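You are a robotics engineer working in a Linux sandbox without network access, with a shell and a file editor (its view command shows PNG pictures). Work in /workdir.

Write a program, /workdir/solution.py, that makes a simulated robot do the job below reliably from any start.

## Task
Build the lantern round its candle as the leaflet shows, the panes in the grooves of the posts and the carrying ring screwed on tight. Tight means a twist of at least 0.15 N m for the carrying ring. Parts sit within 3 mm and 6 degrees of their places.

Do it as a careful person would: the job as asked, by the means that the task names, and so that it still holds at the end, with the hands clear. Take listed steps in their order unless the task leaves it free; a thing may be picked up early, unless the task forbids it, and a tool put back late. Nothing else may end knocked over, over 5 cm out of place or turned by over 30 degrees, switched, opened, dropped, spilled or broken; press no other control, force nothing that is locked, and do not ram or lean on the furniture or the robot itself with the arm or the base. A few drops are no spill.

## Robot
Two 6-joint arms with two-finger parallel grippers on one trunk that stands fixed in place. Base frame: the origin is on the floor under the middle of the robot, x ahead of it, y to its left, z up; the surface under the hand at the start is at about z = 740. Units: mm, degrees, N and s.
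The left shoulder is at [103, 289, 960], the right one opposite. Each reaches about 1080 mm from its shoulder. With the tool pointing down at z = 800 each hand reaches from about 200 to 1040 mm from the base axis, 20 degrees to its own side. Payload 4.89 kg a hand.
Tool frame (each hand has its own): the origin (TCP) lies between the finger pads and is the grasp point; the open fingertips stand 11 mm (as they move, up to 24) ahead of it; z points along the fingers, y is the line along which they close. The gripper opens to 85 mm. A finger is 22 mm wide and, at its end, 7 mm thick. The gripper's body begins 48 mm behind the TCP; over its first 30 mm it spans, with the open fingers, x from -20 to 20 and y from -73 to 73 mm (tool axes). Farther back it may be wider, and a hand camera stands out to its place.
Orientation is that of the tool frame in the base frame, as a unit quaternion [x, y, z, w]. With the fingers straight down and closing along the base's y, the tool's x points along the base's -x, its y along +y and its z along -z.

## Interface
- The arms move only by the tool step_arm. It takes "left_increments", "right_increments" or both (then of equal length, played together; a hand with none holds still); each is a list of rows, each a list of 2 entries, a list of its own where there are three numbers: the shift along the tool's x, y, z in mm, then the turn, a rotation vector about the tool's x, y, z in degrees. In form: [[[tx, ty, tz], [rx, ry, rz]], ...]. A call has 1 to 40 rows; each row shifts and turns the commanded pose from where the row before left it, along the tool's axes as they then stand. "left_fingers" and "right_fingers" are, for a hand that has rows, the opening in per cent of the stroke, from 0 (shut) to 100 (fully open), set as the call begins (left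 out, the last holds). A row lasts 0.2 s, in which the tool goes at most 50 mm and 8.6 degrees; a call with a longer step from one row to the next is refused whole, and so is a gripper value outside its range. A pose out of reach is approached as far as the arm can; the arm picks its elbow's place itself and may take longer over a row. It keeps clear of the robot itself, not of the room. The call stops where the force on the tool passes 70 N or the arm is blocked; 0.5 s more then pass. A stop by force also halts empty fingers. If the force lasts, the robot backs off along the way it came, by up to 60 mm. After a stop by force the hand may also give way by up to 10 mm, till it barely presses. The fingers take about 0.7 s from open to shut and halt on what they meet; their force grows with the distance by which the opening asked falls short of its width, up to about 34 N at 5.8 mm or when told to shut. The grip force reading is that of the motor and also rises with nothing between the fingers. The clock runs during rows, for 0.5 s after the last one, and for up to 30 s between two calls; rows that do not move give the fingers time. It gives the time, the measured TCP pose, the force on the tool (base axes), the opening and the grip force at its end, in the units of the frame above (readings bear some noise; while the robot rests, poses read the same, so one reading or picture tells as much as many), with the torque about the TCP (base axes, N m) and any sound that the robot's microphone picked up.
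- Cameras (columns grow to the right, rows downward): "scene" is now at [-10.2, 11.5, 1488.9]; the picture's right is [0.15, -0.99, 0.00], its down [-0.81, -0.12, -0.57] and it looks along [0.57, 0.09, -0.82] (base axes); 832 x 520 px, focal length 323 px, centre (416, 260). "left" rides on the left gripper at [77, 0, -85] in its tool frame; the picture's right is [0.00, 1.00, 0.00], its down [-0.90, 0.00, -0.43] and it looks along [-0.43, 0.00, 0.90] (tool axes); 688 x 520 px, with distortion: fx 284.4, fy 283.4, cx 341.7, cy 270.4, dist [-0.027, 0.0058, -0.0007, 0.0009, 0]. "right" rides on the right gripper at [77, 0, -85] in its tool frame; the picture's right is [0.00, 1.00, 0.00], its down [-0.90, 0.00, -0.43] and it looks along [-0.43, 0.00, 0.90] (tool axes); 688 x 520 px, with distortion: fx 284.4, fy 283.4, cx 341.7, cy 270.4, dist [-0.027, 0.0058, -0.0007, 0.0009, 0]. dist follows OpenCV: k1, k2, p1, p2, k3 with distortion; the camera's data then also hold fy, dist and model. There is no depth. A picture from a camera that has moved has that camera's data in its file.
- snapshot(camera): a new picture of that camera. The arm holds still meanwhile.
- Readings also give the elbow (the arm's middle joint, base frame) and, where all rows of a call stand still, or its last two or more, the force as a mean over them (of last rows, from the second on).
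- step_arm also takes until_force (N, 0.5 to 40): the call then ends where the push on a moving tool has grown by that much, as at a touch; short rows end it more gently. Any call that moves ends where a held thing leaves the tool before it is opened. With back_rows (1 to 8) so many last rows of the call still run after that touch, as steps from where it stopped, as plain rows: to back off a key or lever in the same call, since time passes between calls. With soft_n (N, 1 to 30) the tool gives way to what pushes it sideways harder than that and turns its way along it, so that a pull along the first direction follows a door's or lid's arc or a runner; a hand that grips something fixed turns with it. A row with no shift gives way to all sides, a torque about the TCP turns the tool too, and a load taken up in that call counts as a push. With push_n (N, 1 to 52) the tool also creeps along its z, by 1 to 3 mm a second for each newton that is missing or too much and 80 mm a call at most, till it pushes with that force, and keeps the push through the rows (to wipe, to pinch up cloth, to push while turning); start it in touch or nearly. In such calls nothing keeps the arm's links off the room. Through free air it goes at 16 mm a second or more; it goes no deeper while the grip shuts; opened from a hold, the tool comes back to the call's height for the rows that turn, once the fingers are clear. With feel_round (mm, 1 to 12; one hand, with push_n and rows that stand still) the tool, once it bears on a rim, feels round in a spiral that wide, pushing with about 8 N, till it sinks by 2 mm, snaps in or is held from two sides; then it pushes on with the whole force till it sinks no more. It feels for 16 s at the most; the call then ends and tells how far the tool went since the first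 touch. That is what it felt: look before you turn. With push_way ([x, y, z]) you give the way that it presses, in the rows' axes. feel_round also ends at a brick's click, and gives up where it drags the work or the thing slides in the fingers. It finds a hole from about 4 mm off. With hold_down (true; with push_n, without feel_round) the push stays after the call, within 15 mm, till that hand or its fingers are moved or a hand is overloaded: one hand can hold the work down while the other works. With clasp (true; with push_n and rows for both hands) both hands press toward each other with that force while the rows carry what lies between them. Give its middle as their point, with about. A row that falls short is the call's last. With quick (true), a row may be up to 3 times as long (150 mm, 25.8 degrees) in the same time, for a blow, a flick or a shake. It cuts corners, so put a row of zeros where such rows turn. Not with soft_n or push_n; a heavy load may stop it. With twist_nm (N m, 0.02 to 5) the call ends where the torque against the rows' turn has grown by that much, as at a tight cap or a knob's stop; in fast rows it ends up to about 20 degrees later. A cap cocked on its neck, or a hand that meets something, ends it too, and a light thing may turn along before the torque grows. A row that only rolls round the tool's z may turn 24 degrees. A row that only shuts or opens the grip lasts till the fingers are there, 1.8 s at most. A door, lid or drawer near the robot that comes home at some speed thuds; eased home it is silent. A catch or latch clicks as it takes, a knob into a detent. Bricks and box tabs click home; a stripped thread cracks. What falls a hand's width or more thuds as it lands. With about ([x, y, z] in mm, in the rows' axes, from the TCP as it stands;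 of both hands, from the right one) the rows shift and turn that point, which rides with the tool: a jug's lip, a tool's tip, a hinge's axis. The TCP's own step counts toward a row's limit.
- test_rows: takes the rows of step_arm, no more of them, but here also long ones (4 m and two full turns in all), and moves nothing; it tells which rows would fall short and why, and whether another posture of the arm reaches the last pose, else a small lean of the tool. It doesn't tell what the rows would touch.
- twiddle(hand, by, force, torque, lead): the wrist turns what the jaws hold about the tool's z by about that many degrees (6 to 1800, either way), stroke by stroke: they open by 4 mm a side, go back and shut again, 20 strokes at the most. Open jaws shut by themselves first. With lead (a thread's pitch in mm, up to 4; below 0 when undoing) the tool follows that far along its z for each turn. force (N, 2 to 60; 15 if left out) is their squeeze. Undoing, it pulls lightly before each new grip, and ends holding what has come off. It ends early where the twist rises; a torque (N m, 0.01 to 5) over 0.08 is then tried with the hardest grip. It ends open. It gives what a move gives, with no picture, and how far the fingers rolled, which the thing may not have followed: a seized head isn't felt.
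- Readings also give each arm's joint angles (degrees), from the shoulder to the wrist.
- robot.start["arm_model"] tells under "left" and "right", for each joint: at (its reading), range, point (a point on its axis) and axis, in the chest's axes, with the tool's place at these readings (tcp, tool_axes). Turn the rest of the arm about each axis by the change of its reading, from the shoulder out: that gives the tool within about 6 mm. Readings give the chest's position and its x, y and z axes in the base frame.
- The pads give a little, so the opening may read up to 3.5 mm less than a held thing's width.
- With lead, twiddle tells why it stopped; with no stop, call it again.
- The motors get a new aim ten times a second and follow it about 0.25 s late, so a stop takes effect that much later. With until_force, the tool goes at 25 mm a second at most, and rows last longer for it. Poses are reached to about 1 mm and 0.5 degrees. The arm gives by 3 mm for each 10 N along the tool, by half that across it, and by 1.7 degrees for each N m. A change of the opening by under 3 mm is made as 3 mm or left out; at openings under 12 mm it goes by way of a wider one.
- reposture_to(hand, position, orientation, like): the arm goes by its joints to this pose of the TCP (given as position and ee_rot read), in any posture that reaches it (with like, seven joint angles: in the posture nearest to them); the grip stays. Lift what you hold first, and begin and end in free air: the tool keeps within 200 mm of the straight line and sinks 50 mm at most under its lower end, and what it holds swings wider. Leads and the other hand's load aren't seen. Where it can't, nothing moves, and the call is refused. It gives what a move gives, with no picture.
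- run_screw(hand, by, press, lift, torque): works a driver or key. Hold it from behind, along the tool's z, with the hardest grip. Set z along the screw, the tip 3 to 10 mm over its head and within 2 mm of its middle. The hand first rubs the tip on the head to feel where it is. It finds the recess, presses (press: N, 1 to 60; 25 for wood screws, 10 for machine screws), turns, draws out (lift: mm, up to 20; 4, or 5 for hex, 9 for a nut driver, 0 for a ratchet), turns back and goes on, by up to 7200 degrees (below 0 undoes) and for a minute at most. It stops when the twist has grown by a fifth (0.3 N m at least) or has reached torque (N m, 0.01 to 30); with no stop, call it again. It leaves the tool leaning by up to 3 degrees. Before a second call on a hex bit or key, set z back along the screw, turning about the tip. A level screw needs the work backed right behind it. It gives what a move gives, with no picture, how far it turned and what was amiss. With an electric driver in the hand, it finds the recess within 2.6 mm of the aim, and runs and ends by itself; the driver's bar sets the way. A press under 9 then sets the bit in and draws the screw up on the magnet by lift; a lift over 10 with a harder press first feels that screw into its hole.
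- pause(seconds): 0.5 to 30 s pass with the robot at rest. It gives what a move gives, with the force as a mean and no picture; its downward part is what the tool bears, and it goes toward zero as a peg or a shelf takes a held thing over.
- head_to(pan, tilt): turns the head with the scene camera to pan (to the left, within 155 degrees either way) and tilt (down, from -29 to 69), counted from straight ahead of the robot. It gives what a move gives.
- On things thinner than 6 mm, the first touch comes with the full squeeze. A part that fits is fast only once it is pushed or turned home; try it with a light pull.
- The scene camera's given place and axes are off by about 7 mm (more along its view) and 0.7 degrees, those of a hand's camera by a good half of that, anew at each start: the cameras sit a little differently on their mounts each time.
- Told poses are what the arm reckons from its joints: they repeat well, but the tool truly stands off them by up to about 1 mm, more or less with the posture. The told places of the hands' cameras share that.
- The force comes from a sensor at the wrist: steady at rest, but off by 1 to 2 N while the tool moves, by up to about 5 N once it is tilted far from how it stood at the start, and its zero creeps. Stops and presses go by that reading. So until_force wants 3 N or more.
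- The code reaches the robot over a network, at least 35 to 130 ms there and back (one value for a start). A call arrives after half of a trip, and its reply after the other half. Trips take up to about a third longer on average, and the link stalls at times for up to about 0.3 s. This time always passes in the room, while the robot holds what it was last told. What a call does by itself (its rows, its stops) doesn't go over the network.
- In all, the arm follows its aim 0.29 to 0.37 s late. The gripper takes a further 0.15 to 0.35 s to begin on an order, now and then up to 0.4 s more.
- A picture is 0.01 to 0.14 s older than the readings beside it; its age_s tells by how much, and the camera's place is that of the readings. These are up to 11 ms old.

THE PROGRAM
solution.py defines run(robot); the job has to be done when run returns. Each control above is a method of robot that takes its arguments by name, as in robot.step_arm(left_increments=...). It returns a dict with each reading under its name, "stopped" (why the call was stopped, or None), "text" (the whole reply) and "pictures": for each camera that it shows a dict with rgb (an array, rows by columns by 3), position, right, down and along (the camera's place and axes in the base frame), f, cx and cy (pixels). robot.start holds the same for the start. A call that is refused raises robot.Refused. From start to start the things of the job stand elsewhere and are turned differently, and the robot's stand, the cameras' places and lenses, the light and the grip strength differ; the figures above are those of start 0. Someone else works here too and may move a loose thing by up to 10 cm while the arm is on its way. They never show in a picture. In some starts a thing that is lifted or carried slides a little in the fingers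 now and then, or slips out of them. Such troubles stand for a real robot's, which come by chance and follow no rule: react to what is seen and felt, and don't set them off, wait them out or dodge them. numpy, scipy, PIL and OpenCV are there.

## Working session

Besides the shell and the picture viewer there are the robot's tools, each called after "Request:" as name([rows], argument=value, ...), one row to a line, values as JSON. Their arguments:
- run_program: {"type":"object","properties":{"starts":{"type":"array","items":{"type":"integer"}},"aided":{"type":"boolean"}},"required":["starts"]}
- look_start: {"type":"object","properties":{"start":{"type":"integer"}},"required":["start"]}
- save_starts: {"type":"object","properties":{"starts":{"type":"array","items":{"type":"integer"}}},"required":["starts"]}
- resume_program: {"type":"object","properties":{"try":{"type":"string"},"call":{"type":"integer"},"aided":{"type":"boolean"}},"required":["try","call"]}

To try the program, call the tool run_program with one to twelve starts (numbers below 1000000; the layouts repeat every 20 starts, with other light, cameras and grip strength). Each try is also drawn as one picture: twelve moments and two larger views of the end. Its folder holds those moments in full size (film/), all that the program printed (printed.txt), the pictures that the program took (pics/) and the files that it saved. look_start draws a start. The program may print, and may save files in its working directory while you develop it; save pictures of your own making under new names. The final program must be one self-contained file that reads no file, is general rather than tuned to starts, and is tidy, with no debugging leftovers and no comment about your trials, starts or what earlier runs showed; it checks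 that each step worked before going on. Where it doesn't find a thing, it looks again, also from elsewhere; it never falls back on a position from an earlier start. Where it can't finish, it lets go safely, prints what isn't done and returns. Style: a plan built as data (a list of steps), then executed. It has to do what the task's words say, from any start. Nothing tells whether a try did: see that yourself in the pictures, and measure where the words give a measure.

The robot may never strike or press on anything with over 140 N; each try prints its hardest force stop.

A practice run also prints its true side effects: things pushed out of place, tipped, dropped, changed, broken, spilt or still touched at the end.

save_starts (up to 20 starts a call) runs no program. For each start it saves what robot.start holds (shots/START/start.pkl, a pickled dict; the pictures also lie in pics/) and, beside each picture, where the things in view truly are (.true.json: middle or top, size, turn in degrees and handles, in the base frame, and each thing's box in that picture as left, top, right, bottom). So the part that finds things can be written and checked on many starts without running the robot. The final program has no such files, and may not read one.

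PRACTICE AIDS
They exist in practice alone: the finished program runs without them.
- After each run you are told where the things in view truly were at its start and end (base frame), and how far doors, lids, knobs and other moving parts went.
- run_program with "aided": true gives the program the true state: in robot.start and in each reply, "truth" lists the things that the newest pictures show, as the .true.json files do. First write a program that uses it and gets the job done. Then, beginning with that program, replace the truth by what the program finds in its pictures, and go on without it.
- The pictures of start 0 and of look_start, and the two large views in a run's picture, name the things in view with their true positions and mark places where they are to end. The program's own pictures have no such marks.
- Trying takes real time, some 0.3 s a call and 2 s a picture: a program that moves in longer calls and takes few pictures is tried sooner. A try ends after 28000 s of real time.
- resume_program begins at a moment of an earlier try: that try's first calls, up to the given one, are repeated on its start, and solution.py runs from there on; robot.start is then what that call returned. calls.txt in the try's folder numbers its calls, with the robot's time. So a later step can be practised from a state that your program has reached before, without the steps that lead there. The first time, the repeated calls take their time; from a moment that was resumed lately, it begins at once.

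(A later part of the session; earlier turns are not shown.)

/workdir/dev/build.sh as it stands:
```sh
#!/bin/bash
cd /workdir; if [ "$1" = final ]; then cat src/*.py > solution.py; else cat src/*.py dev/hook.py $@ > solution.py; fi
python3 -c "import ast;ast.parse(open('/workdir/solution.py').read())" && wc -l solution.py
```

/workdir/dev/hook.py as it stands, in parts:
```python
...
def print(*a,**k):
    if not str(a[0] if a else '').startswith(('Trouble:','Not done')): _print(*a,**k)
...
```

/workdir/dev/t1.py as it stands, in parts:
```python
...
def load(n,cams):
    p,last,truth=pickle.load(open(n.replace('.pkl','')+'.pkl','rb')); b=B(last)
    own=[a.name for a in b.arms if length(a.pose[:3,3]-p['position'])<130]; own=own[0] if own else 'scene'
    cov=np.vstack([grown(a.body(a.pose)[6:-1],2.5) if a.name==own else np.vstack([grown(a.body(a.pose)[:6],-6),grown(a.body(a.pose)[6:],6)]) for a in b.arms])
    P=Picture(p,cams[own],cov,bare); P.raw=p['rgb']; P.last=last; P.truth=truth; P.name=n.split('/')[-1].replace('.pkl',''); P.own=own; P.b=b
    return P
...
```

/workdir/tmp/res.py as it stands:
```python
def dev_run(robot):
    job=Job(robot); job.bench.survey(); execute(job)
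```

```bash
cd /workdir; cat dev/hook.py; cat dev/res.sh; cat dev/inject.py; cat tmp/ch.py; ls runs/028_start27; cut -c1-170 runs/028_start27/dev.txt | head -120
```

```text
# ======== development hooks ========
import pickle, time, traceback, functools, os
np.set_printoptions(suppress=True, precision=1, linewidth=220)
TN={'battery candle':CANDLE,'corner post':POST,'framed pane':PANE,'lantern roof':ROOF,'vent hood':HOOD,'carrying ring':RING,'pane holder':PANE_HOLDER,'post holder':POST_HOLDER,'leaflet':LEAFLET,'lantern base':BASE}
class G: n=0; t=0; truth=[]; job=None; log=[]; states={}; depth=0
_print=print
def print(*a,**k):
    if not str(a[0] if a else '').startswith(('Trouble:','Not done')): _print(*a,**k)
def P(*a):
    line=f'[{G.n:3d} {G.t:5.0f}] '+' '.join(map(str,a))
    if os.environ.get('REPLAY') or str(a[0])[:2] in ('!!','en','BA','RE','##') or getattr(G,'loud',0): print(line[:170],flush=True)
    if not os.environ.get('REPLAY'): open('dev.txt','a').write(line+'\n')
def six(p): return np.r_[p[:3,3],rotation_vector(p)]
def tr(thing):
    T=[t for t in G.truth if TN[t['name']] is thing.shape]
    if not T: return ''
    t=min(T,key=lambda t:length(thing.middle-t['centre'])); return f" true {t['centre']} tilt {t['tilt']} d={thing.middle-t['centre']}"
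class Rec:
    def __init__(s,r): s._r=r; s.start=r.start; s.Refused=r.Refused; G.log.append(('start',None,pack(r.start)))
    def __getattr__(s,name):
        def f(**k):
            G.n+=1
            try: o=getattr(s._r,name)(**k)
            except s.Refused as e: G.log.append((name,None,str(e))); P('REFUSED',e); raise
            if o.get('truth'): G.truth=o['truth']
            G.t=o.get('time_s',G.t); G.log.append((name,k.get('camera'),pack(o),k))
            if o.get('stopped') and 'as much as was asked' not in o['stopped']: P('STOP',o['stopped'][:110])
            if o.get('sound') or o.get('sounds'): P('SOUND',o.get('sound') or o.get('sounds'))
            return o
        return f
def pack(o):
    o=dict(o); o['pictures']={c:{**p,'rgb':cv2.imencode('.png',np.asarray(p['rgb']))[1]} for c,p in (o.get('pictures') or {}).items()}; return o
def wrap(cls,name,before=None,after=None):
    f=getattr(cls,name)
    @functools.wraps(f)
    def g(*a,**k):
        if before:
            m=before(*a,**k)
            if m: P(m)
        try: r=f(*a,**k)
        except Trouble as e:
            if not getattr(e,'shown',0): e.shown=1; P(f'!! {name}: {type(e).__name__} {e}')
            raise
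        if after:
            m=after(r,*a,**k)
            if m: P(m)
        return r
    setattr(cls,name,g)
_agree=agreement
def agreement(pictures,thing,others):
    G.agree=_agree(pictures,thing,others); return G.agree
G.agree=Marks(); G.marks=[]
_measure=measure
def measure(pictures,thing,others,*a,**k):
    r=_measure(pictures,thing,others,*a,**k); G.agree=r[1]; G.marks.append(r[1]); return r
MK=lambda m: f'{m.colours:.2f}/{m.outline:.2f}/{m.clarity:.2f}'
AG=lambda: MK(G.agree)
def state(job):
    b=job.bench; ix=lambda t: None if t is None else b.things.index(t)
    return dict(table=b.table,head=vars(b.head).copy(),things=[(t.pose,t.found,ix(t.support),t.slack) for t in b.things],arms=[dict(aim=a.aim,cam=vars(a.camera).copy(),load=ix(a.load),hold=a.hold,w=a.held_width) for a in b.arms],placed={PLAN.index(s):ix(t) for s,t in job.placed.items()},wary=b.wary,carry=(c:=job.hands.carry) and (b.arms.index(c.arm),ix(c.part),vars(c.grip).copy(),c.goal))
def restore(job,s):
    b=job.bench; th=lambda i: None if i is None else b.things[i]
    b.table=s['table']; vars(b.head).update(s['head'])
    for t,(p,f,u,k) in zip(b.things,s['things']): t.pose,t.found,t.support,t.slack=p,f,th(u),k
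    for a,d in zip(b.arms,s['arms']): a.aim=d['aim']; vars(a.camera).update(d['cam']); a.load=th(d['load']); a.hold=d['hold']; a.held_width=d['w']
    c=s.get('carry'); job.hands.carry=c and Carry(b.arms[c[0]],th(c[1]),Grip(**c[2]),c[3]); b.wary=s.get('wary',False)
    job.placed={PLAN[k]:th(i) for k,i in s['placed'].items()}
def _b_call(b,control,**k):
    if G.job: G.states[G.n]=state(G.job)
wrap(Bench,'call',_b_call)
_init=Job.__init__
def _ji(s,robot): _init(s,robot); G.job=s
Job.__init__=_ji
wrap(Bench,'locate',before=lambda b,t,pics: setattr(G,'was',t.middle),after=lambda r,b,t,pics,*a,**k: f'locate {t.name} {r} {len(pics)}p {t.middle} z.z={t.pose[2,2]:.2f}{tr(t)}' if (G.n>8 and length(G.was-t.middle)>5 or not r) else None)
_cand=Bench.candidates
def _c2(b,t,pics,rests,tumbled=False):
    r=list(_cand(b,t,pics,rests,tumbled))
    if G.n>8: P(f' cand {t.name} {len(pics)}p tumbled={tumbled}',' | '.join(f'{MK(m)} {x.middle.round()} {x.pose[2,2]:.2f}' for x,m in sorted(r,key=lambda e:-e[1].merit)[:2]))
    return r
Bench.candidates=_c2
wrap(Bench,'hunt',before=lambda b,t,*a: f'hunt {t.name} from {t.middle}',after=lambda r,b,t,*a: f'## hunted {t.name} {AG()} {t.middle} z.z={t.pose[2,2]:.2f} in {t.support and t.support.name}{tr(t)}')
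wrap(Bench,'confirm',after=lambda r,b,t,pics,*a,**k: f'confirm {t.name} NO {AG()} {t.middle}{tr(t)}' if not r else f'confirm {t.name} weak {AG()}' if G.agree.worst<.62 else None)
wrap(Bench,'calibrate',after=lambda r,b,a: f'cal {a.name} {np.round(six(a.camera.pose),2)} base {six(r[0])}')
wrap(Bench,'survey',after=lambda r,b: f'survey head {six(b.head.pose)} table {corners(b.table).min(0)} {corners(b.table).max(0)} leaflet {six(b.things[0].pose)}')
wrap(Job,'do',before=lambda j,s: f'== {s.title}')
wrap(Hands,'sight',after=lambda r,j,t,pics: f'sight {MK(G.marks[-1])} {t.middle} tilt {angle(t.pose[:3,2],UP):.1f}{tr(t)}')
wrap(Hands,'grasp',before=lambda j,c: f'take {c.arm.name} {c.part.name} cost {c.grip.cost:.0f} tool tilt {angle((c.part.pose@c.grip.pose)[:3,2],-UP):.0f}',after=lambda r,j,c: f'held {c.arm.opening} F {c.arm.reading("grip_force")} {six(c.arm.hold@c.grip.pose)}')
_fit=fit
def fit(pictures,things,freedoms,*a,**k):
    _fit(pictures,things,freedoms,*a,**k); G.fitted=things[-1].pose; G.pics=pictures
def _rel(arm,pose,g):
    t=arm.load; d=inverse(arm.pose)@pose; return np.r_[(moved(d,t.foot[None])-moved(g,t.foot[None]))[0],rotation_vector(d@inverse(g))]
wrap(Hands,'measure_load',after=lambda r,j,arm,pics,g,*x: f'in hand seen {_rel(arm,G.fitted,g)} used {_rel(arm,arm.load.pose,g)[:3]} ag {MK(_agree(G.pics,replace(arm.load,pose=G.fitted),j.bench.known(arm.load)))}{tr(arm.load)}')
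def _mb(j,arm,seat): G.base=j.bench.base.pose
wrap(Job,'look_at_lantern',_mb,lambda r,j,arm,seat: f'BASE MOVED {six(j.bench.base.pose)}' if j.bench.base.pose is not G.base else None)
wrap(Arm,'feel',after=lambda r,a,goal,force,*x,**k: f'feel {"touch" if r else "free"} z {a.pose[2,3]:.1f} left {length(goal[:3,3]-a.pose[:3,3]):.1f} F {a.reading("wrist_force")}' if r or a.load else None)
wrap(Hands,'lower',after=lambda r,h,c,g,p,d,pr: None if r else f'miss {p}')
wrap(Hands,'lay',before=lambda h,t,*a: f'lay {t.name}')
wrap(Hands,'hand_over',before=lambda h,t,*a: f'## hand over {t.name}')
wrap(Job,'check',after=lambda r,j,s,t,pics: f'check {r} {MK(G.marks[-2])} free {MK(G.marks[-1])}{tr(t)}')
wrap(Arm,'follow',after=lambda r,a,path,*x,**k: f'twist {a.reading("moment")[2]:.2f} roll {a.posture(a.pose)[1]:.0f} z {a.pose[2,3]:.1f} o {a.opening}' if k.get('rest')==2 or 'twist_nm' in k else None)
for _c,_n in ((Arm,'travel'),(Arm,'park'),(Arm,'line'),(Job,'set_in'),(Job,'screw'),(Job,'fetch'),(Job,'watch'),(Job,'find_lost')): wrap(_c,_n)
_run=run
def run(robot):
    t0=time.time()
    try: (globals().get('dev_run') or _run)(Rec(robot))
    except Exception: traceback.print_exc(file=__import__('sys').stdout)
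    finally:
        if not os.environ.get('REPLAY'): pickle.dump((G.log,G.states),open('log.pkl','wb'))
        P('end; placed',G.job and len(G.job.placed),'real',round(time.time()-t0),'cpu',round(time.process_time()))
def resumed(robot,run,n):
    import glob
    log,states=pickle.load(open(f'/workdir/runs/{run}/log.pkl','rb'))
    last=next(e[2] for e in log[n::-1] if isinstance(e[2],dict) and 'left_position' in e[2])
    robot.start={**log[0][2],**last}
    G.log[:]=log[:n+1]; G.states.update({k:v for k,v in states.items() if k<=n}); G.n=n
    job=Job(robot); restore(job,states[n]); return job
#!/bin/bash
# build a program that goes on from call $2 of run $1
cd /workdir; printf "def dev_run(robot):\n    execute(resumed(robot,'$1',$2))\n" > tmp/res.py; dev/build.sh tmp/res.py
# forced drops for practising the recovery
_set_in=Job.set_in
def _inj(job,step,carry):
    rng=G.__dict__.get('rng') or np.random.default_rng(int(abs(job.bench.base.pose[:2,3].sum())*1000)); G.rng=rng
    done=G.__dict__.get('injected') or {}; G.injected=done
    if done.get(step,0)<1 and rng.random()<CHANCE.get(carry.part.name,0):
        done[step]=1; arm=carry.arm
        path=arm.route(shift(z=carry.kind.depth+HOVER)@carry.goal@inverse(arm.hold)); f=rng.uniform(0.1,1)
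        arm.follow(path[:max(1,int(f*len(path)))])
        P(f'## DROP {carry.part.name} at {f:.2f} {carry.part.middle}')
        arm.play(np.array([arm.aim]*6),carry.grip.width+14)
        lost,arm.load=arm.load,None; lost.found=False
        raise Trouble('dropped')
    done[step]=1
    return _set_in(job,step,carry)
Job.set_in=_inj
CHANCE={'candle':.5,'post':.35,'pane':0,'roof':.4,'vent hood':.4,'carrying ring':.3}
calls.txt
dev.txt
film
film.png
log.pkl
pics
printed.txt
solution.py
[  4     7] locate leaflet False 1p [-28.6   0.  872.3] z.z=1.00
[ 19    43] cal left [ 2.  -1.  -3.1 -0.  -0.5 -0.2] base [589.9   0.5 740.6  -0.1  -0.1  -0.1]
[ 22    54] locate base True 1p [586.9   4.9 758.6] z.z=1.00 true [590.0, 0.0, 757.0] tilt 0 d=[-3.1  4.9  1.6]
[ 34    77] cal right [-3.2  1.3  2.7 -0.1 -0.3 -0.2] base [589.2  -0.4 741.2   0.    0.   -0.1]
[ 34    77]  cand post holder 2p tumbled=False 0.91/0.88/0.59 [445. 244. 831.] 1.00 | 0.88/0.88/0.59 [445. 244. 831.] 1.00
[ 34    77] locate post holder True 2p [444.8 243.9 754.9] z.z=1.00 true [445.0, 244.0, 754.0] tilt 0 d=[-0.2 -0.1  0.9]
[ 34    77]  cand roof 2p tumbled=False 0.99/0.63/0.49 [ 567. -235.  779.] 1.00 | 0.98/0.63/0.49 [ 567. -235.  779.] 1.00
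[ 34    77] locate roof True 2p [ 566.8 -234.9  778.9] z.z=1.00 true [567.0, -234.0, 778.0] tilt 0 d=[-0.2 -0.9  0.9]
[ 34    77] locate vent hood True 2p [422.   58.6 746.4] z.z=1.00 true [422.0, 59.0, 745.0] tilt 0 d=[ 0.  -0.4  1.4]
[ 34    77]  cand carrying ring 2p tumbled=False 0.96/0.67/0.43 [425. -85. 749.] -0.22 | 0.81/0.51/0.44 [704. 386. 749.] -0.22
[ 34    77] locate carrying ring True 2p [424.5 -84.7 749.1] z.z=-0.22 true [424.0, -84.0, 748.0] tilt 102 d=[ 0.5 -0.7  1.1]
[ 34    77] locate leaflet True 1p [ 855.7 -325.3  873.6] z.z=1.00
[ 34    77]  cand pane holder 1p tumbled=False 0.60/0.61/0.41 [678. 268. 814.] 1.00 | 0.47/0.52/0.34 [665. 259. 814.] 1.00
[ 34    77] locate pane holder True 1p [678.3 268.4 752.9] z.z=1.00 true [688.0, 270.0, 752.0] tilt 0 d=[-9.7 -1.6  0.9]
[ 34    77] survey head [-15.3 -23.1  12.9  -2.4   1.2  -1.7] table [ 359.2 -697.7  715.9] [1048.4  654.8  740.9] leaflet [ 881.5 -331.3  740.8   -1.2    1.    -6.6]
[ 34    77] == set the candle in the ring of the base
[ 36   105] take right candle cost 0 tool tilt 0
[ 38   107] locate candle True 1p [ 521.5 -438.6  785.4] z.z=1.00 true [522.0, -438.0, 784.0] tilt 0 d=[-0.5 -0.6  1.4]
[ 38   107] !! sight: Trouble the candle has moved
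[ 39   112] == set the candle in the ring of the base
[ 41   118] take right candle cost 0 tool tilt 0
[ 43   121] sight 0.95/1.00/0.83 [ 522.  -438.2  785.4] tilt 0.0 true [522.0, -438.0, 784.0] tilt 0 d=[-0.  -0.2  1.4]
[ 43   121]  cand roof 1p tumbled=False 0.99/0.56/0.45 [ 567. -233.  779.] 1.00 | 0.97/0.56/0.45 [ 567. -233.  779.] 1.00
[ 45   130] sight 0.96/1.00/0.83 [ 521.8 -438.   785.4] tilt 0.0 true [522.0, -438.0, 784.0] tilt 0 d=[-0.2 -0.   1.4]
[ 48   139] held 49.3 F 33.8 [ 0.4  0.  -1.5 -0.   0.1 -0. ]
[ 52   149] in hand seen [ 0.2 -0.1  0.1  0.1  0.1  0. ] used [ 0.  -0.   0.1] ag 0.89/0.94/0.70 true [591.0, 0.0, 849.0] tilt 0 d=[ 0.1 -0.   0.5]
[ 56   156] feel free z 823.7 left 1.4 F [ 0.4  0.  -0.2]
[ 57   158] feel touch z 822.0 left 5.6 F [ 0.2 -0.1  1.4]
[ 61   162] check True 0.87/0.97/0.78 free 0.87/0.95/0.77 true [590.0, 0.0, 811.0] tilt 0 d=[-0.5  0.1  0.4]
[ 61   162] == stand the far right post in its socket
[ 63   171] take left post cost 0 tool tilt 0
[ 65   174] sight 0.97/0.92/0.49 [431.6 173.1 838.9] tilt 0.7 true [432.0, 173.0, 838.0] tilt 0 d=[-0.4  0.1  0.9]
[ 67   178] sight 0.90/0.94/0.58 [431.8 173.3 838.9] tilt 0.6 true [432.0, 173.0, 838.0] tilt 0 d=[-0.2  0.3  0.9]
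[ 70   186] held 16.1 F 33.7 [-0.2  0.   0.4  0.  -0.1  0. ]
[ 74   196] in hand seen [ 2.   0.6 -1.1  0.1  0.9  0. ] used [ 1.1  0.4 -1.1] ag 0.93/0.90/0.83 true [638.0, -79.0, 881.0] tilt 1 d=[ 0.1 -0.7  1.5]
[ 77   202] feel touch z 896.3 left 7.1 F [-0.2 -0.3  1.4]
[ 78   204] miss (0, 0)
[ 81   206] in hand seen [ 2.1  0.6 -1.1  0.1  1.   0. ] used [ 1.2  0.3 -1.1] ag 0.94/0.88/0.81 true [639.0, -80.0, 879.0] tilt 0 d=[-0.2  0.2  1.6]
[ 84   212] feel touch z 896.0 left 6.7 F [0.1 0.  1.2]
[ 85   214] miss (0, 1.5)
[ 88   216] in hand seen [ 2.2  0.7 -1.1  0.1  1.   0. ] used [ 1.3  0.4 -1.1] ag 0.93/0.88/0.81 true [639.0, -80.0, 880.0] tilt 0 d=[ 0.3 -0.1  1.1]
[ 91   222] feel touch z 896.1 left 6.9 F [-0.3  0.3  1.2]
[ 92   224] miss (0, -1.5)
[ 95   225] in hand seen [ 2.3  0.7 -0.8  0.1  1.   0. ] used [ 1.5  0.4 -0.8] ag 0.94/0.88/0.81 true [639.0, -80.0, 880.0] tilt 0 d=[ 0.6 -0.1  0.9]
[ 98   232] feel touch z 896.1 left 6.6 F [0.1 0.1 1.3]
[ 99   234] miss (1.5, 0)
[102   235] in hand seen [ 2.   0.5 -1.3  0.1  1.   0. ] used [ 1.2  0.3 -1.3] ag 0.93/0.88/0.81 true [639.0, -80.0, 880.0] tilt 0 d=[0.3 0.1 1.2]
[105   242] feel free z 889.4 left 0.4 F [-0.1 -0.1  0.1]
[106   244] feel touch z 884.4 left 6.3 F [0.  0.2 2.2]
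[110   248] check True 0.94/0.77/0.66 free 0.94/0.77/0.65 true [640.0, -50.0, 836.0] tilt 0 d=[-0.6  0.   0.9]
[110   248] == stand the near right post in its socket
[112   261] take left post cost 0 tool tilt 0
[114   265] sight 0.90/0.91/0.45 [440.6 220.5 838.9] tilt 0.7 true [441.0, 220.0, 838.0] tilt 0 d=[-0.4  0.5  0.9]
[114   265] locate pane holder True 1p [689.6 270.2 752.9] z.z=1.00 true [688.0, 270.0, 752.0] tilt 0 d=[1.6 0.2 0.9]
[116   268] sight 0.84/0.92/0.49 [440.6 220.4 838.9] tilt 0.4 true [441.0, 220.0, 838.0] tilt 0 d=[-0.4  0.4  0.9]
[119   277] held 16.1 F 34.4 [-0.7  0.  -0.5  0.  -0.1  0. ]
[123   284] in hand seen [ 2.4  1.2 -1.5  0.   0.   0. ] used [ 1.6  0.8 -1.5] ag 0.95/0.86/0.74 true [538.0, -80.0, 880.0] tilt 0 d=[-0.5  0.3  1.8]
[127   292] feel free z 888.4 left 0.1 F [-0.4 -0.1  0.3]
[128   294] feel touch z 883.4 left 6.5 F [-0.5 -0.5  1. ]
[132   298] check True 0.97/0.58/0.42 free 0.97/0.62/0.51 true [540.0, -50.0, 836.0] tilt 0 d=[-0.6  0.2  0.9]
[132   298] == stand the far left post in its socket
[132   298] take left post cost 0 tool tilt 0
[134   305] sight 0.87/0.89/0.43 [448.7 267.5 838.9] tilt 0.7 true [449.0, 267.0, 838.0] tilt 0 d=[-0.3  0.5  0.9]
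[136   308] sight 0.82/0.94/0.49 [449.  267.7 838.9] tilt 0.5 true [449.0, 267.0, 838.0] tilt 0 d=[0.  0.7 0.9]
[140   318] held 16.1 F 34.4 [-0.4  0.   0.1  0.   0.2  0. ]
[144   324] in hand seen [ 2.4  1.2  0.4 -0.1  0.6 -0. ] used [1.6 0.8 0.4] ag 0.96/0.89/0.78 true [639.0, 81.0, 878.0] tilt 1 d=[-0.1 -0.4  1.7]
[148   332] feel free z 890.5 left 0.8 F [-0.1  0.6 -0.1]
[149   334] feel touch z 885.4 left 6.1 F [0.3 0.4 1.7]
[153   338] check True 0.97/0.80/0.68 free 0.97/0.82/0.71 true [640.0, 50.0, 836.0] tilt 0 d=[-0.4  0.   0.9]
[153   338] == stand the near left post in its socket
[153   338] take left post cost 0 tool tilt 0
[155   342] sight 0.90/0.95/0.63 [457.3 315.  838.9] tilt 0.4 true [458.0, 315.0, 838.0] tilt 0 d=[-0.7  0.   0.9]
[157   346] sight 0.87/0.95/0.68 [457.3 315.1 838.9] tilt 0.4 true [458.0, 315.0, 838.0] tilt 0 d=[-0.7  0.1  0.9]
[160   355] held 16.1 F 34.0 [ 0.6  0.   0.2  0.  -0.  -0. ]
[164   361] in hand seen [ 0.4  0.6 -0.6  0.3  0.2 -0. ] used [ 0.1  0.1 -0.6] ag 0.88/0.78/0.63 true [541.0, 81.0, 880.0] tilt 0 d=[-1.  -0.6  0.9]
[167   368] feel free z 889.7 left 0.6 F [-0.2  0.1  0.2]
[168   370] feel touch z 884.1 left 5.7 F [ 0.  -0.2  1.2]
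[172   374] check True 0.90/0.66/0.41 free 0.97/0.60/0.42 true [540.0, 50.0, 836.0] tilt 0 d=[-0.4  0.2  0.9]
[172   374] == slide the right pane down its grooves
[174   384] take left pane cost 0 tool tilt 0
[176   388] sight 0.71/0.86/0.51 [669.6 209.8 818.3] tilt 2.5 true [670.0, 210.0, 818.0] tilt 3 d=[-0.4 -0.2  0.3]
[178   392] sight 0.81/0.89/0.63 [669.3 210.2 818.4] tilt 2.6 true [670.0, 210.0, 818.0] tilt 3 d=[-0.7  0.2  0.4]
[182   400] held 4.0 F 30.6 [-1.2  0.   1.4  0.   0.1  0. ]
[186   410] in hand seen [ 0.8  1.3 -0.6  0.  -0.1 -0.1] used [ 0.3  0.5 -0.6] ag 0.90/0.99/0.85 true [589.0, -79.0, 1021.0] tilt 0 d=[ 0.4 -0.5  0.5]
[189   419] feel free z 1032.6 left 2.0 F [-0.5  0.  -0.1]
[190   426] feel touch z 898.4 left 5.7 F [0.2 0.4 1.7]
[194   429] check True 0.84/0.96/0.66 free 0.84/0.97/0.67 true [591.0, -50.0, 836.0] tilt 0 d=[-1.6  0.1  0.4]
[194   429] == slide the far pane down its grooves
[194   429] take left pane cost 0 tool tilt 0
[196   434] sight 0.93/0.93/0.72 [680.2 246.4 818.4] tilt 2.5 true [681.0, 246.0, 818.0] tilt 3 d=[-0.8  0.4  0.4]
[198   439]  cand pane holder 2p tumbled=False 0.82/0.53/0.37 [688. 270. 814.] 1.00 | 0.79/0.48/0.31 [688. 271. 814.] 1.00
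[198   439] sight 0.94/0.93/0.75 [679.7 247.  818.4] tilt 2.6 true [681.0, 246.0, 818.0] tilt 3 d=[-1.3  1.   0.4]
[201   451] held 4.0 F 30.2 [-0.1  0.   0.7  0.  -0.2  0. ]
[205   457] in hand seen [-1.  -0.6 -0.8 -0.1  0.1  0. ] used [-0.3 -0.2 -0.8] ag 0.84/0.98/0.86 true [669.0, -1.0, 1021.0] tilt 0 d=[0.3 0.5 1.4]
[209   468] feel free z 1031.5 left 2.2 F [0.  0.6 0.2]
[210   474] feel touch z 897.4 left 5.6 F [0.2 0.9 1.3]
[214   478] check True 0.91/0.99/0.60 free 0.91/1.00/0.70 true [640.0, -1.0, 836.0] tilt 0 d=[-0.5  1.   0.4]
[214   478] == slide the near pane down its grooves
[214   478] take left pane cost 0 tool tilt 0
[216   482]  cand pane holder 1p tumbled=False 0.90/0.40/0.25 [688. 269. 814.] 1.00 | 0.71/0.23/0.17 [688. 270. 814.] 1.00
[216   482] sight 0.69/0.89/0.54 [695.7 294.5 818.4] tilt 2.5 true [696.0, 294.0, 818.0] tilt 3 d=[-0.3  0.5  0.4]
[218   488]  cand pane holder 2p tumbled=False 0.90/0.65/0.48 [688. 270. 814.] 1.00 | 0.88/0.38/0.23 [686. 268. 814.] 1.00
[218   488] sight 0.79/0.91/0.67 [695.9 294.1 818.4] tilt 2.6 true [696.0, 294.0, 818.0] tilt 3 d=[-0.1  0.1  0.4]
[221   500] held 4.0 F 30.1 [0.9 0.  0.4 0.  0.2 0. ]
[225   508] in hand seen [-1.2 -0.9  1.   0.2  0.2 -0.1] used [-0.5 -0.4  1. ] ag 0.65/0.76/0.59 true [510.0, 0.0, 996.0] tilt 0 d=[-0.3 -0.6 23.9]
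[231   520] feel touch z 1052.6 left 20.7 F [ 0.1 -0.4  0.7]
[232   522] miss (0, 0)
[235   524] in hand seen [14.  -2.2 10.1  0.7  6.2 -0. ] used [13.8 -2.2 10.1] ag 0.71/0.81/0.65 true [509.0, 11.0, 999.0] tilt 9 d=[-0.4 -4.1 11.6]
[238   532] feel touch z 1058.7 left 17.5 F [-0.3 -1.   1.4]
[239   534] miss (0, 1.5)
[242   536] in hand seen [28.2 -1.8 12.3  0.6 12.8  0.4] used [28.1 -1.8 12.3] ag 0.74/0.87/0.69 true [511.0, 14.0, 1011.0] tilt 14 d=[-1.3 -7.7  4.7]
[246   543] feel touch z 1065.7 left 19.6 F [0.  0.1 1.1]
[247   545] miss (0, -1.5)
[250   547] in hand seen [37.8 -0.9 14.1  0.3 17.   0.2] used [37.7 -0.9 14.1] ag 0.81/0.89/0.71 true [511.0, 8.0, 1015.0] tilt 7 d=[-1.3 -4.1  1.5]
[253   553] feel touch z 1068.2 left 18.7 F [ 0.1 -0.2  0.4]
[254   555] miss (1.5, 0)
[257   557] in hand seen [46.7 -0.6 15.3 -0.  20.6 -0.1] used [46.7 -0.6 15.3] ag 0.75/0.90/0.77 true [510.0, 4.0, 1019.0] tilt 3 d=[-0.4 -0.2 -2.1]
[260   567] feel free z 1053.1 left 0.3 F [ 0.4  0.1 -1.2]
[261   574] feel touch z 917.7 left 2.7 F [-0.7  1.2 -0.3]
[265   577] check True 0.65/0.75/0.38 free 0.61/0.86/0.41 true [540.0, -1.0, 836.0] tilt 0 d=[-0.5  1.2  0.4]
```

```bash
cd /workdir; cut -c1-170 runs/028_start27/dev.txt | sed -n 120,200p; cat runs/028_start27/printed.txt | tail -30 | cut -c1-200
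```

```text
[265   577] check True 0.65/0.75/0.38 free 0.61/0.86/0.41 true [540.0, -1.0, 836.0] tilt 0 d=[-0.5  1.2  0.4]
[265   577] == slide the left pane down its grooves
[265   577] take left pane cost 0 tool tilt 0
[267   585] sight 0.89/0.94/0.75 [706.4 330.6 818.4] tilt 2.7 true [707.0, 330.0, 818.0] tilt 3 d=[-0.6  0.6  0.4]
[269   589] sight 0.92/0.90/0.74 [706.3 330.7 818.4] tilt 2.7 true [707.0, 330.0, 818.0] tilt 3 d=[-0.7  0.7  0.4]
[275   601] held 4.0 F 30.0 [-0.8  0.   1.2  0.  -0.2  0. ]
[279   608] in hand seen [ 0.5  1.6  2.7  0.1  0.3 -0.2] used [0.2 0.7 2.7] ag 0.83/0.98/0.83 true [590.0, 80.0, 1016.0] tilt 1 d=[-1.1 -0.1  1.7]
[282   617] feel free z 1035.3 left 1.5 F [-0.2  1.  -0.7]
[283   623] feel touch z 901.9 left 6.1 F [0.3 0.9 1.7]
[287   627] check True 0.87/0.99/0.78 free 0.87/0.99/0.79 true [590.0, 50.0, 836.0] tilt 0 d=[-0.4  0.1  0.4]
[287   627] == set the roof on the posts
[289   635] take right roof cost 0 tool tilt 0
[291   639]  cand roof 1p tumbled=False 1.00/0.62/0.47 [ 566. -234.  779.] 1.00 | 1.00/0.62/0.46 [ 566. -234.  779.] 1.00
[291   639] sight 1.00/0.62/0.46 [ 566.3 -233.8  778.9] tilt 0.0 true [567.0, -234.0, 778.0] tilt 0 d=[-0.7  0.2  0.9]
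[293   646]  cand roof 2p tumbled=False 1.00/0.62/0.46 [ 566. -234.  779.] 1.00 | 1.00/0.62/0.46 [ 566. -234.  779.] 1.00
[293   646] sight 1.00/0.62/0.46 [ 566.4 -233.7  778.9] tilt 0.0 true [567.0, -234.0, 778.0] tilt 0 d=[-0.6  0.3  0.9]
[297   659] held 34.1 F 33.5 [ 0.4  0.   0.2  0.  -0.1  0. ]
[301   668] in hand seen [-0.3 -0.  -0.3 -0.2 -0.2 -0.2] used [-0.  -0.  -0.3] ag 0.98/0.68/0.51 true [590.0, 0.0, 989.0] tilt 0 d=[-0.6  0.1  0.4]
[304   676] feel touch z 983.2 left 5.9 F [ 0.3 -0.1 -2.7]
[305   678] miss (0, 0)
[308   680] in hand seen [-0.2 -0.1 -0.6 -0.1 -0.3 -0.2] used [ 0.  -0.  -0.6] ag 0.98/0.68/0.50 true [591.0, 0.0, 989.0] tilt 0 d=[-0.9  0.3  0.7]
[311   688] feel touch z 983.4 left 6.5 F [ 0.4 -0.1 -2.2]
[312   690] miss (0, 1.5)
[315   691] in hand seen [-0.  -0.1 -0.7 -0.1 -0.3 -0.1] used [ 0.  -0.  -0.7] ag 0.98/0.69/0.51 true [591.0, 0.0, 989.0] tilt 0 d=[-0.9 -0.   0.7]
[319   700] feel touch z 983.5 left 7.2 F [ 0.3  0.4 -1.8]
[320   702] miss (0, -1.5)
[323   704] in hand seen [-0.3 -0.3 -0.6 -0.1 -0.3 -0.1] used [-0.  -0.  -0.6] ag 0.98/0.69/0.52 true [590.0, 0.0, 988.0] tilt 0 d=[-0.6  0.   1. ]
[326   713] feel touch z 983.5 left 6.6 F [-0.2  0.3 -2. ]
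[327   715] miss (1.5, 0)
[330   716] in hand seen [-0.1 -0.1 -0.7 -0.1 -0.3 -0.1] used [ 0.  -0.  -0.7] ag 0.98/0.69/0.51 true [590.0, 0.0, 988.0] tilt 0 d=[-0.3  0.2  1. ]
[333   725] feel touch z 983.6 left 6.8 F [ 0.1  0.5 -2. ]
[334   727] miss (-1.5, 0)
[337   729] in hand seen [-0.  -0.2 -0.5 -0.1 -0.2 -0.1] used [ 0.  -0.  -0.5] ag 0.98/0.70/0.52 true [591.0, 0.0, 988.0] tilt 0 d=[-0.8  0.3  1.2]
[341   738] feel touch z 983.8 left 6.7 F [ 0.1  0.4 -1.8]
[342   740] miss (1.8, 1.8)
[345   742] in hand seen [-0.2  0.2 -0.6 -0.1 -0.3 -0.2] used [-0.   0.  -0.6] ag 0.98/0.69/0.50 true [591.0, 0.0, 989.0] tilt 0 d=[-1.   0.4  0.4]
[349   752] feel touch z 984.0 left 6.9 F [ 0.5 -0.6 -1.6]
[350   754] miss (-1.8, -1.8)
[353   755] in hand seen [-0.2 -0.2 -0.7 -0.1 -0.3 -0.2] used [-0.  -0.  -0.7] ag 0.98/0.70/0.51 true [591.0, 0.0, 988.0] tilt 0 d=[-0.7  0.5  1.2]
[356   764] feel touch z 983.8 left 6.9 F [ 0.4  0.5 -1.3]
[357   766] miss (1.8, -1.8)
[360   768] in hand seen [-0.2 -0.1 -0.7 -0.2 -0.3 -0.2] used [ 0.   0.  -0.7] ag 0.98/0.69/0.51 true [591.0, 0.0, 988.0] tilt 0 d=[-1.1  0.1  0.8]
[363   776] feel touch z 983.9 left 7.0 F [ 0.  -0.1 -1.1]
[364   778] miss (-1.8, 1.8)
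[367   780] in hand seen [-0.2 -0.  -0.6 -0.1 -0.4 -0.2] used [-0.   0.  -0.6] ag 0.98/0.69/0.51 true [591.0, 0.0, 989.0] tilt 0 d=[-1.1  0.3  0.4]
[370   788] feel touch z 983.7 left 6.7 F [ 0.9  0.6 -1.9]
[371   790] miss (0, 3)
[374   791] in hand seen [-0.2  0.  -0.7 -0.2 -0.3 -0.2] used [-0.  -0.  -0.7] ag 0.98/0.70/0.51 true [590.0, 0.0, 989.0] tilt 0 d=[-0.2  0.4  0.4]
[378   801] feel touch z 983.7 left 6.8 F [ 0.8  0.2 -2.5]
[379   803] miss (0, -3)
[382   804] in hand seen [-0.2 -0.2 -0.4 -0.2 -0.3 -0.2] used [-0.  -0.  -0.4] ag 0.98/0.69/0.51 true [590.0, 0.0, 988.0] tilt 0 d=[-0.6  0.6  0.8]
[386   813] feel touch z 983.6 left 6.5 F [ 0.5  0.4 -2.3]
[387   815] miss (3.2, 0)
[390   817] in hand seen [ 0.1 -0.1 -0.6 -0.2 -0.3 -0.2] used [ 0.  -0.  -0.6] ag 0.98/0.70/0.51 true [591.0, 0.0, 989.0] tilt 0 d=[-0.9  0.   0.4]
[393   826] feel touch z 983.6 left 6.6 F [ 0.3  0.4 -2.9]
[394   828] miss (-3.2, 0)
[394   828] lay roof
[397   838] in hand seen [-0.2 -0.1  7.9 -0.  -0.1 -3.2] used [-0.   0.   7.9] ag 0.99/0.64/0.51 true [601.0, -278.0, 810.0] tilt 0 d=[-0.8  0.8  0.6]
[401   854] feel free z 814.2 left 1.7 F [ 0.4  0.1 -2.4]
[402   855] feel touch z 813.3 left 6.1 F [ 0.6  0.  -2.3]
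[405   859]  cand roof 1p tumbled=False 1.00/0.60/0.46 [ 599. -279.  779.] 1.00 | 1.00/0.60/0.46 [ 599. -279.  779.] 1.00
[405   859] sight 1.00/0.60/0.46 [ 599.4 -278.6  778.9] tilt 0.0 true [600.0, -279.0, 778.0] tilt 0 d=[-0.6  0.4  0.9]
[405   859] !! set_in: Trouble the roof does not go in
[406   866] == set the roof on the posts
[408   874] take right roof cost 0 tool tilt 0
[410   877]  cand roof 1p tumbled=False 1.00/0.61/0.47 [ 599. -278.  779.] 1.00 | 1.00/0.61/0.47 [ 599. -278.  779.] 1.00
[410   877] sight 0.99/0.61/0.47 [ 599.4 -278.5  778.9] tilt 0.0 true [600.0, -279.0, 778.0] tilt 0 d=[-0.6  0.5  0.9]
[412   886]  cand roof 2p tumbled=False 1.00/0.60/0.47 [ 599. -279.  779.] 1.00 | 1.00/0.60/0.47 [ 599. -279.  779.] 1.00
[412   886] sight 1.00/0.60/0.47 [ 599.3 -278.5  778.9] tilt 0.0 true [600.0, -279.0, 778.0] tilt 0 d=[-0.7  0.5  0.9]
[415   900] held 34.1 F 33.8 [ 0.8  0.   0.7  0.  -0.1  0. ]
[419   909] in hand seen [ 0.2 -0.3 -0.6  0.  -0.2 -0.2] used [ 0.  -0.  -0.6] ag 0.98/0.69/0.51 true [591.0, 0.0, 989.0] tilt 0 d=[-0.7  0.1  1. ]
[423   919] feel touch z 984.4 left 7.4 F [ 0.2 -0.1 -2.5]
[424   920] miss (0, 0)
[427   922] in hand seen [ 0.2 -0.5 -0.6 -0.  -0.2 -0.2] used [ 0.  -0.  -0.6] ag 0.98/0.70/0.52 true [591.0, 0.0, 988.0] tilt 0 d=[-0.2  0.1  0.9]
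[431   932] feel touch z 984.0 left 6.7 F [ 0.1  0.5 -1.7]
[432   934] miss (0, 1.5)
[435   936] in hand seen [ 0.1 -0.3 -0.7 -0.  -0.2 -0.3] used [ 0.  -0.  -0.7] ag 0.98/0.70/0.52 true [591.0, 0.0, 989.0] tilt 0 d=[-0.6 -0.1  0.5]
[438   944] feel touch z 983.8 left 6.5 F [ 0.3  0.5 -1.5]
[439   946] miss (0, -1.5)
[442   948] in hand seen [ 0.1 -0.3 -0.6 -0.  -0.2 -0.3] used [ 0.  -0.  -0.6] ag 0.98/0.70/0.52 true [591.0, -1.0, 988.0] tilt 0 d=[-1.   0.6  1.3]
[447   959] feel touch z 983.9 left 6.8 F [ 0.   0.3 -2.3]
[ 38   107] !! sight: Trouble the candle has moved
[405   859] !! set_in: Trouble the roof does not go in
[526  1107] !! set_in: Trouble the roof does not go in
[642  1350] !! set_in: Trouble the roof does not go in
[758  1595] !! set_in: Trouble the roof does not go in
[770  1639] !! follow: Trouble the roof slipped out of the fingers
[782  1680] ## hunted roof 0.99/0.59/0.46 [ 550.3 -274.   778.9] z.z=1.00 in None true [551.0, -274.0, 778.0] tilt 0 d=[-0.7 -0.   0.9]
[908  1929] !! set_in: Trouble the roof does not go in
[1030  2170] !! set_in: Trouble the roof does not go in
[1148  2411] !! set_in: Trouble the roof does not go in
[1150  2421] end; placed 9 real 3127 cpu 653
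```

View /workdir/runs/028_start27/film.png

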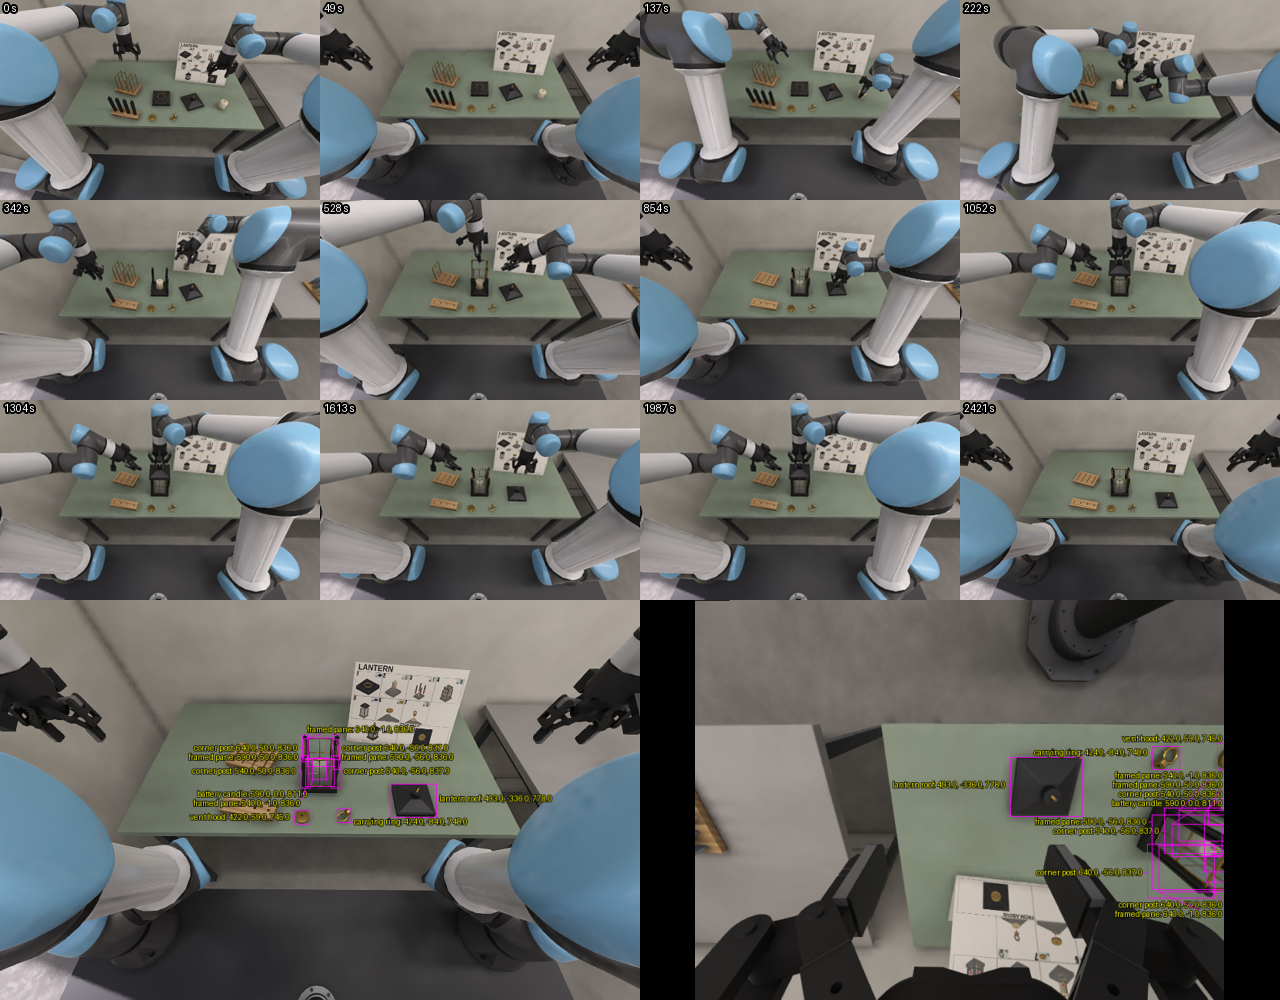

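```bash
cd /workdir; cat > dev/trace.py <<'E'
import sys,pickle,numpy as np
run=sys.argv[1]; names=sys.argv[2].split(','); lo,hi=(int(v) for v in sys.argv[3:5]) if len(sys.argv)>4 else (0,9999)
log,_=pickle.load(open(f'/workdir/runs/{run}/log.pkl','rb'))
last=None
for i,e in enumerate(log):
    if not lo<=i<=hi or not isinstance(e[2],dict) or not e[2].get('truth'): continue
    T=e[2]['truth']; base=[t for t in T if t['name']=='lantern base']
    if base: b=np.array(base[0]['centre'])
    s=sorted((t['name'].split()[-1],tuple(int(v) for v in t['centre']),t['tilt']) for t in T if any(n in t['name'] for n in names) and (len(sys.argv)>5 or np.hypot(*(np.array(t['centre'])-b)[:2])<110))
    if s!=last: print(i,e[0][:4],' '.join(f'{n}{c}{t}'.replace(' ','') for n,c,t in s))
    last=s
E
python3 dev/trace.py 028_start27 post,pane 170 310; python3 - <<'E'
import pickle
log,_=pickle.load(open('/workdir/runs/028_start27/log.pkl','rb'))
print([t for t in log[300][2]['truth'] if 'post' in t['name']][:2])
E
```

```text
170 step post(540,-50,836)0 post(540,50,836)0 post(640,-50,836)0 post(640,50,836)0
184 step pane(589,-79,1021)0 post(540,-50,836)0 post(540,50,836)0 post(640,-50,836)0 post(640,50,836)0
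187 step pane(590,-50,998)0 post(540,-50,836)0 post(540,50,836)0 post(640,-50,836)0 post(640,50,836)0
188 step pane(590,-50,992)0 post(540,-50,836)0 post(540,50,836)0 post(640,-50,836)0 post(640,50,836)0
189 step pane(590,-50,970)0 post(540,-50,836)0 post(540,50,836)0 post(640,-50,837)0 post(640,50,836)0
190 step pane(591,-50,836)0 post(540,-50,836)0 post(540,50,836)0 post(640,-50,837)0 post(640,50,836)0
191 step pane(591,-50,836)0 post(540,-50,836)0 post(540,50,836)0 post(640,-50,836)0 post(640,50,836)0
203 step pane(591,-50,836)0 pane(669,-1,1021)0 post(540,-50,836)0 post(540,50,836)0 post(640,-50,836)0 post(640,50,836)0
206 step pane(591,-50,836)0 pane(640,-1,998)0 post(540,-50,836)0 post(540,50,836)0 post(640,-50,836)0 post(640,50,836)0
207 step pane(591,-50,836)0 pane(640,-1,992)0 post(540,-50,836)0 post(540,50,836)0 post(640,-50,836)0 post(640,50,836)0
208 step pane(591,-50,836)0 pane(639,-1,992)0 post(540,-50,836)0 post(540,50,836)0 post(640,-50,836)0 post(640,50,836)0
209 step pane(591,-50,836)0 pane(640,-1,970)0 post(540,-50,836)0 post(540,50,836)0 post(640,-50,837)0 post(640,50,836)0
210 step pane(590,-50,836)0 pane(640,-1,836)0 post(540,-50,836)0 post(540,50,836)0 post(640,-50,836)0 post(640,50,836)0
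223 step pane(510,0,996)0 pane(590,-50,836)0 pane(640,-1,836)0 post(540,-50,836)0 post(540,50,836)0 post(640,-50,836)0 post(640,50,836)0
226 step pane(540,1,976)0 pane(590,-50,836)0 pane(640,-1,836)0 post(540,-50,836)0 post(542,51,837)1 post(640,-50,836)0 post(640,50,836)0
227 step pane(539,6,973)5 pane(590,-50,836)0 pane(640,-1,836)0 post(540,-50,837)0 post(540,56,837)5 post(640,-50,836)0 post(640,50,836)0
228 step pane(539,7,972)5 pane(590,-50,836)0 pane(640,-1,836)0 post(540,-50,836)0 post(540,57,837)5 post(640,-50,836)0 post(640,50,836)0
229 step pane(539,7,971)7 pane(590,-50,836)0 pane(640,-1,836)0 post(540,-50,836)0 post(540,58,837)6 post(640,-50,836)0 post(640,50,836)0
230 step pane(539,8,971)7 pane(590,-50,836)0 pane(640,-1,836)0 post(540,-50,836)0 post(540,58,837)6 post(640,-50,836)0 post(640,50,836)0
231 step pane(539,9,969)10 pane(590,-50,836)0 pane(640,-1,836)0 post(540,-50,836)0 post(540,60,837)7 post(640,-50,836)0 post(640,50,836)0
232 step pane(539,11,999)10 pane(590,-50,836)0 pane(640,-1,836)0 post(540,-50,836)0 post(540,49,837)1 post(640,-50,836)0 post(640,50,836)0
233 step pane(509,11,999)9 pane(590,-50,836)0 pane(640,-1,836)0 post(540,-50,836)0 post(540,50,836)0 post(640,-50,836)0 post(640,50,836)0
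236 step pane(541,3,986)3 pane(590,-50,836)0 pane(640,-1,836)0 post(540,-50,836)0 post(540,50,836)0 post(640,-50,836)0 post(640,50,836)0
237 step pane(542,7,983)6 pane(590,-50,836)0 pane(640,-1,836)0 post(540,-50,836)0 post(541,53,837)3 post(640,-50,836)0 post(640,50,836)0
238 step pane(542,14,978)14 pane(590,-50,836)0 pane(640,-1,836)0 post(540,-50,836)0 post(541,59,837)7 post(640,-50,836)0 post(640,50,836)0
239 step pane(542,15,1011)14 pane(590,-50,836)0 pane(640,-1,836)0 post(540,-50,836)0 post(540,50,836)0 post(640,-50,836)0 post(640,50,836)0
240 step pane(511,15,1011)14 pane(590,-50,836)0 pane(640,-1,836)0 post(540,-50,836)0 post(540,50,836)0 post(640,-50,836)0 post(640,50,836)0
242 snap pane(511,14,1011)14 pane(590,-50,836)0 pane(640,-1,836)0 post(540,-50,836)0 post(540,50,836)0 post(640,-50,836)0 post(640,50,836)0
243 step pane(539,7,992)7 pane(590,-50,836)0 pane(640,-1,836)0 post(540,-50,836)0 post(540,50,836)0 post(640,-50,836)0 post(640,50,836)0
244 step pane(539,7,986)7 pane(590,-50,836)0 pane(640,-1,836)0 post(540,-50,836)0 post(540,50,836)0 post(640,-50,836)0 post(640,50,836)0
245 step pane(539,8,987)7 pane(590,-50,836)0 pane(640,-1,836)0 post(540,-50,836)0 post(540,50,836)0 post(640,-50,836)0 post(640,50,836)0
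246 step pane(539,8,984)7 pane(590,-50,836)0 pane(640,-1,836)0 post(540,-50,836)0 post(540,50,836)0 post(640,-50,836)0 post(640,50,836)0
247 step pane(539,8,1015)7 pane(590,-50,836)0 pane(640,-1,836)0 post(540,-50,836)0 post(540,50,836)0 post(640,-50,836)0 post(640,50,836)0
248 step pane(510,8,1015)7 pane(590,-50,836)0 pane(640,-1,836)0 post(540,-50,836)0 post(540,50,836)0 post(640,-50,836)0 post(640,50,836)0
250 snap pane(511,8,1015)7 pane(590,-50,836)0 pane(640,-1,836)0 post(540,-50,836)0 post(540,50,836)0 post(640,-50,836)0 post(640,50,836)0
251 step pane(540,5,996)3 pane(590,-50,836)0 pane(640,-1,836)0 post(540,-50,836)0 post(540,50,836)0 post(640,-50,836)0 post(640,50,836)0
252 step pane(540,5,990)3 pane(590,-50,836)0 pane(640,-1,836)0 post(540,-50,836)0 post(540,50,836)0 post(640,-50,836)0 post(640,50,836)0
253 step pane(540,5,986)3 pane(590,-50,836)0 pane(640,-1,836)0 post(540,-50,836)0 post(540,50,836)0 post(640,-50,836)0 post(640,50,836)0
254 step pane(540,5,1019)3 pane(590,-50,836)0 pane(640,-1,836)0 post(540,-50,836)0 post(540,50,836)0 post(640,-50,836)0 post(640,50,836)0
255 step pane(510,4,1019)3 pane(590,-50,836)0 pane(640,-1,836)0 post(540,-50,836)0 post(540,50,836)0 post(640,-50,836)0 post(640,50,836)0
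258 step pane(540,-1,1000)1 pane(590,-50,836)0 pane(640,-1,836)0 post(540,-50,836)0 post(540,50,836)0 post(640,-50,836)0 post(640,50,836)0
259 step pane(540,-1,994)1 pane(590,-50,836)0 pane(640,-1,836)0 post(540,-50,836)0 post(540,50,836)0 post(640,-50,836)0 post(640,50,836)0
260 step pane(540,-1,971)1 pane(590,-50,836)1 pane(640,-1,836)0 post(540,-51,837)1 post(540,50,836)0 post(640,-50,837)0 post(640,50,836)0
261 step pane(540,-1,836)0 pane(590,-56,836)5 pane(640,-1,836)0 post(540,-56,837)5 post(540,50,836)0 post(640,-56,837)4 post(640,50,836)0
262 step pane(540,-1,836)0 pane(590,-55,836)5 pane(640,-1,836)0 post(540,-56,837)4 post(540,50,836)0 post(640,-56,837)4 post(640,50,836)0
277 step pane(540,-1,836)0 pane(589,80,1016)1 pane(590,-55,836)5 pane(640,-1,836)0 post(540,-56,837)4 post(540,50,836)0 post(640,-56,837)4 post(640,50,836)0
279 snap pane(540,-1,836)0 pane(590,-55,836)5 pane(590,80,1016)1 pane(640,-1,836)0 post(540,-56,837)4 post(540,50,836)0 post(640,-56,837)4 post(640,50,836)0
280 step pane(540,-1,836)0 pane(590,-55,836)5 pane(590,50,997)0 pane(640,-1,836)0 post(540,-56,837)4 post(540,50,836)0 post(640,-56,837)4 post(640,50,836)0
281 step pane(540,-1,836)0 pane(590,-55,836)5 pane(590,50,991)0 pane(640,-1,836)0 post(540,-56,837)4 post(540,50,836)0 post(640,-56,837)4 post(640,50,836)0
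282 step pane(540,-1,836)0 pane(590,-55,836)5 pane(590,50,969)0 pane(640,-1,836)0 post(540,-56,837)4 post(540,50,836)0 post(640,-56,837)4 post(640,50,836)0
283 step pane(540,-1,836)0 pane(590,-56,836)5 pane(590,50,836)0 pane(640,-1,836)0 post(540,-56,837)4 post(540,50,836)0 post(640,-56,837)4 post(640,50,836)0
[{'name': 'corner post', 'centre': [540.0, 50.0, 836.0], 'size': [16.0, 16.0, 164.0], 'yaw': -91.0, 'tilt': 0, 'foot_top_z': [754.0, 918.0]}, {'name': 'corner post', 'centre': [640.0, 50.0, 836.0], 'size': [16.0, 16.0, 164.0], 'yaw': 180.0, 'tilt': 0, 'foot_top_z': [754.0, 918.0]}]
```

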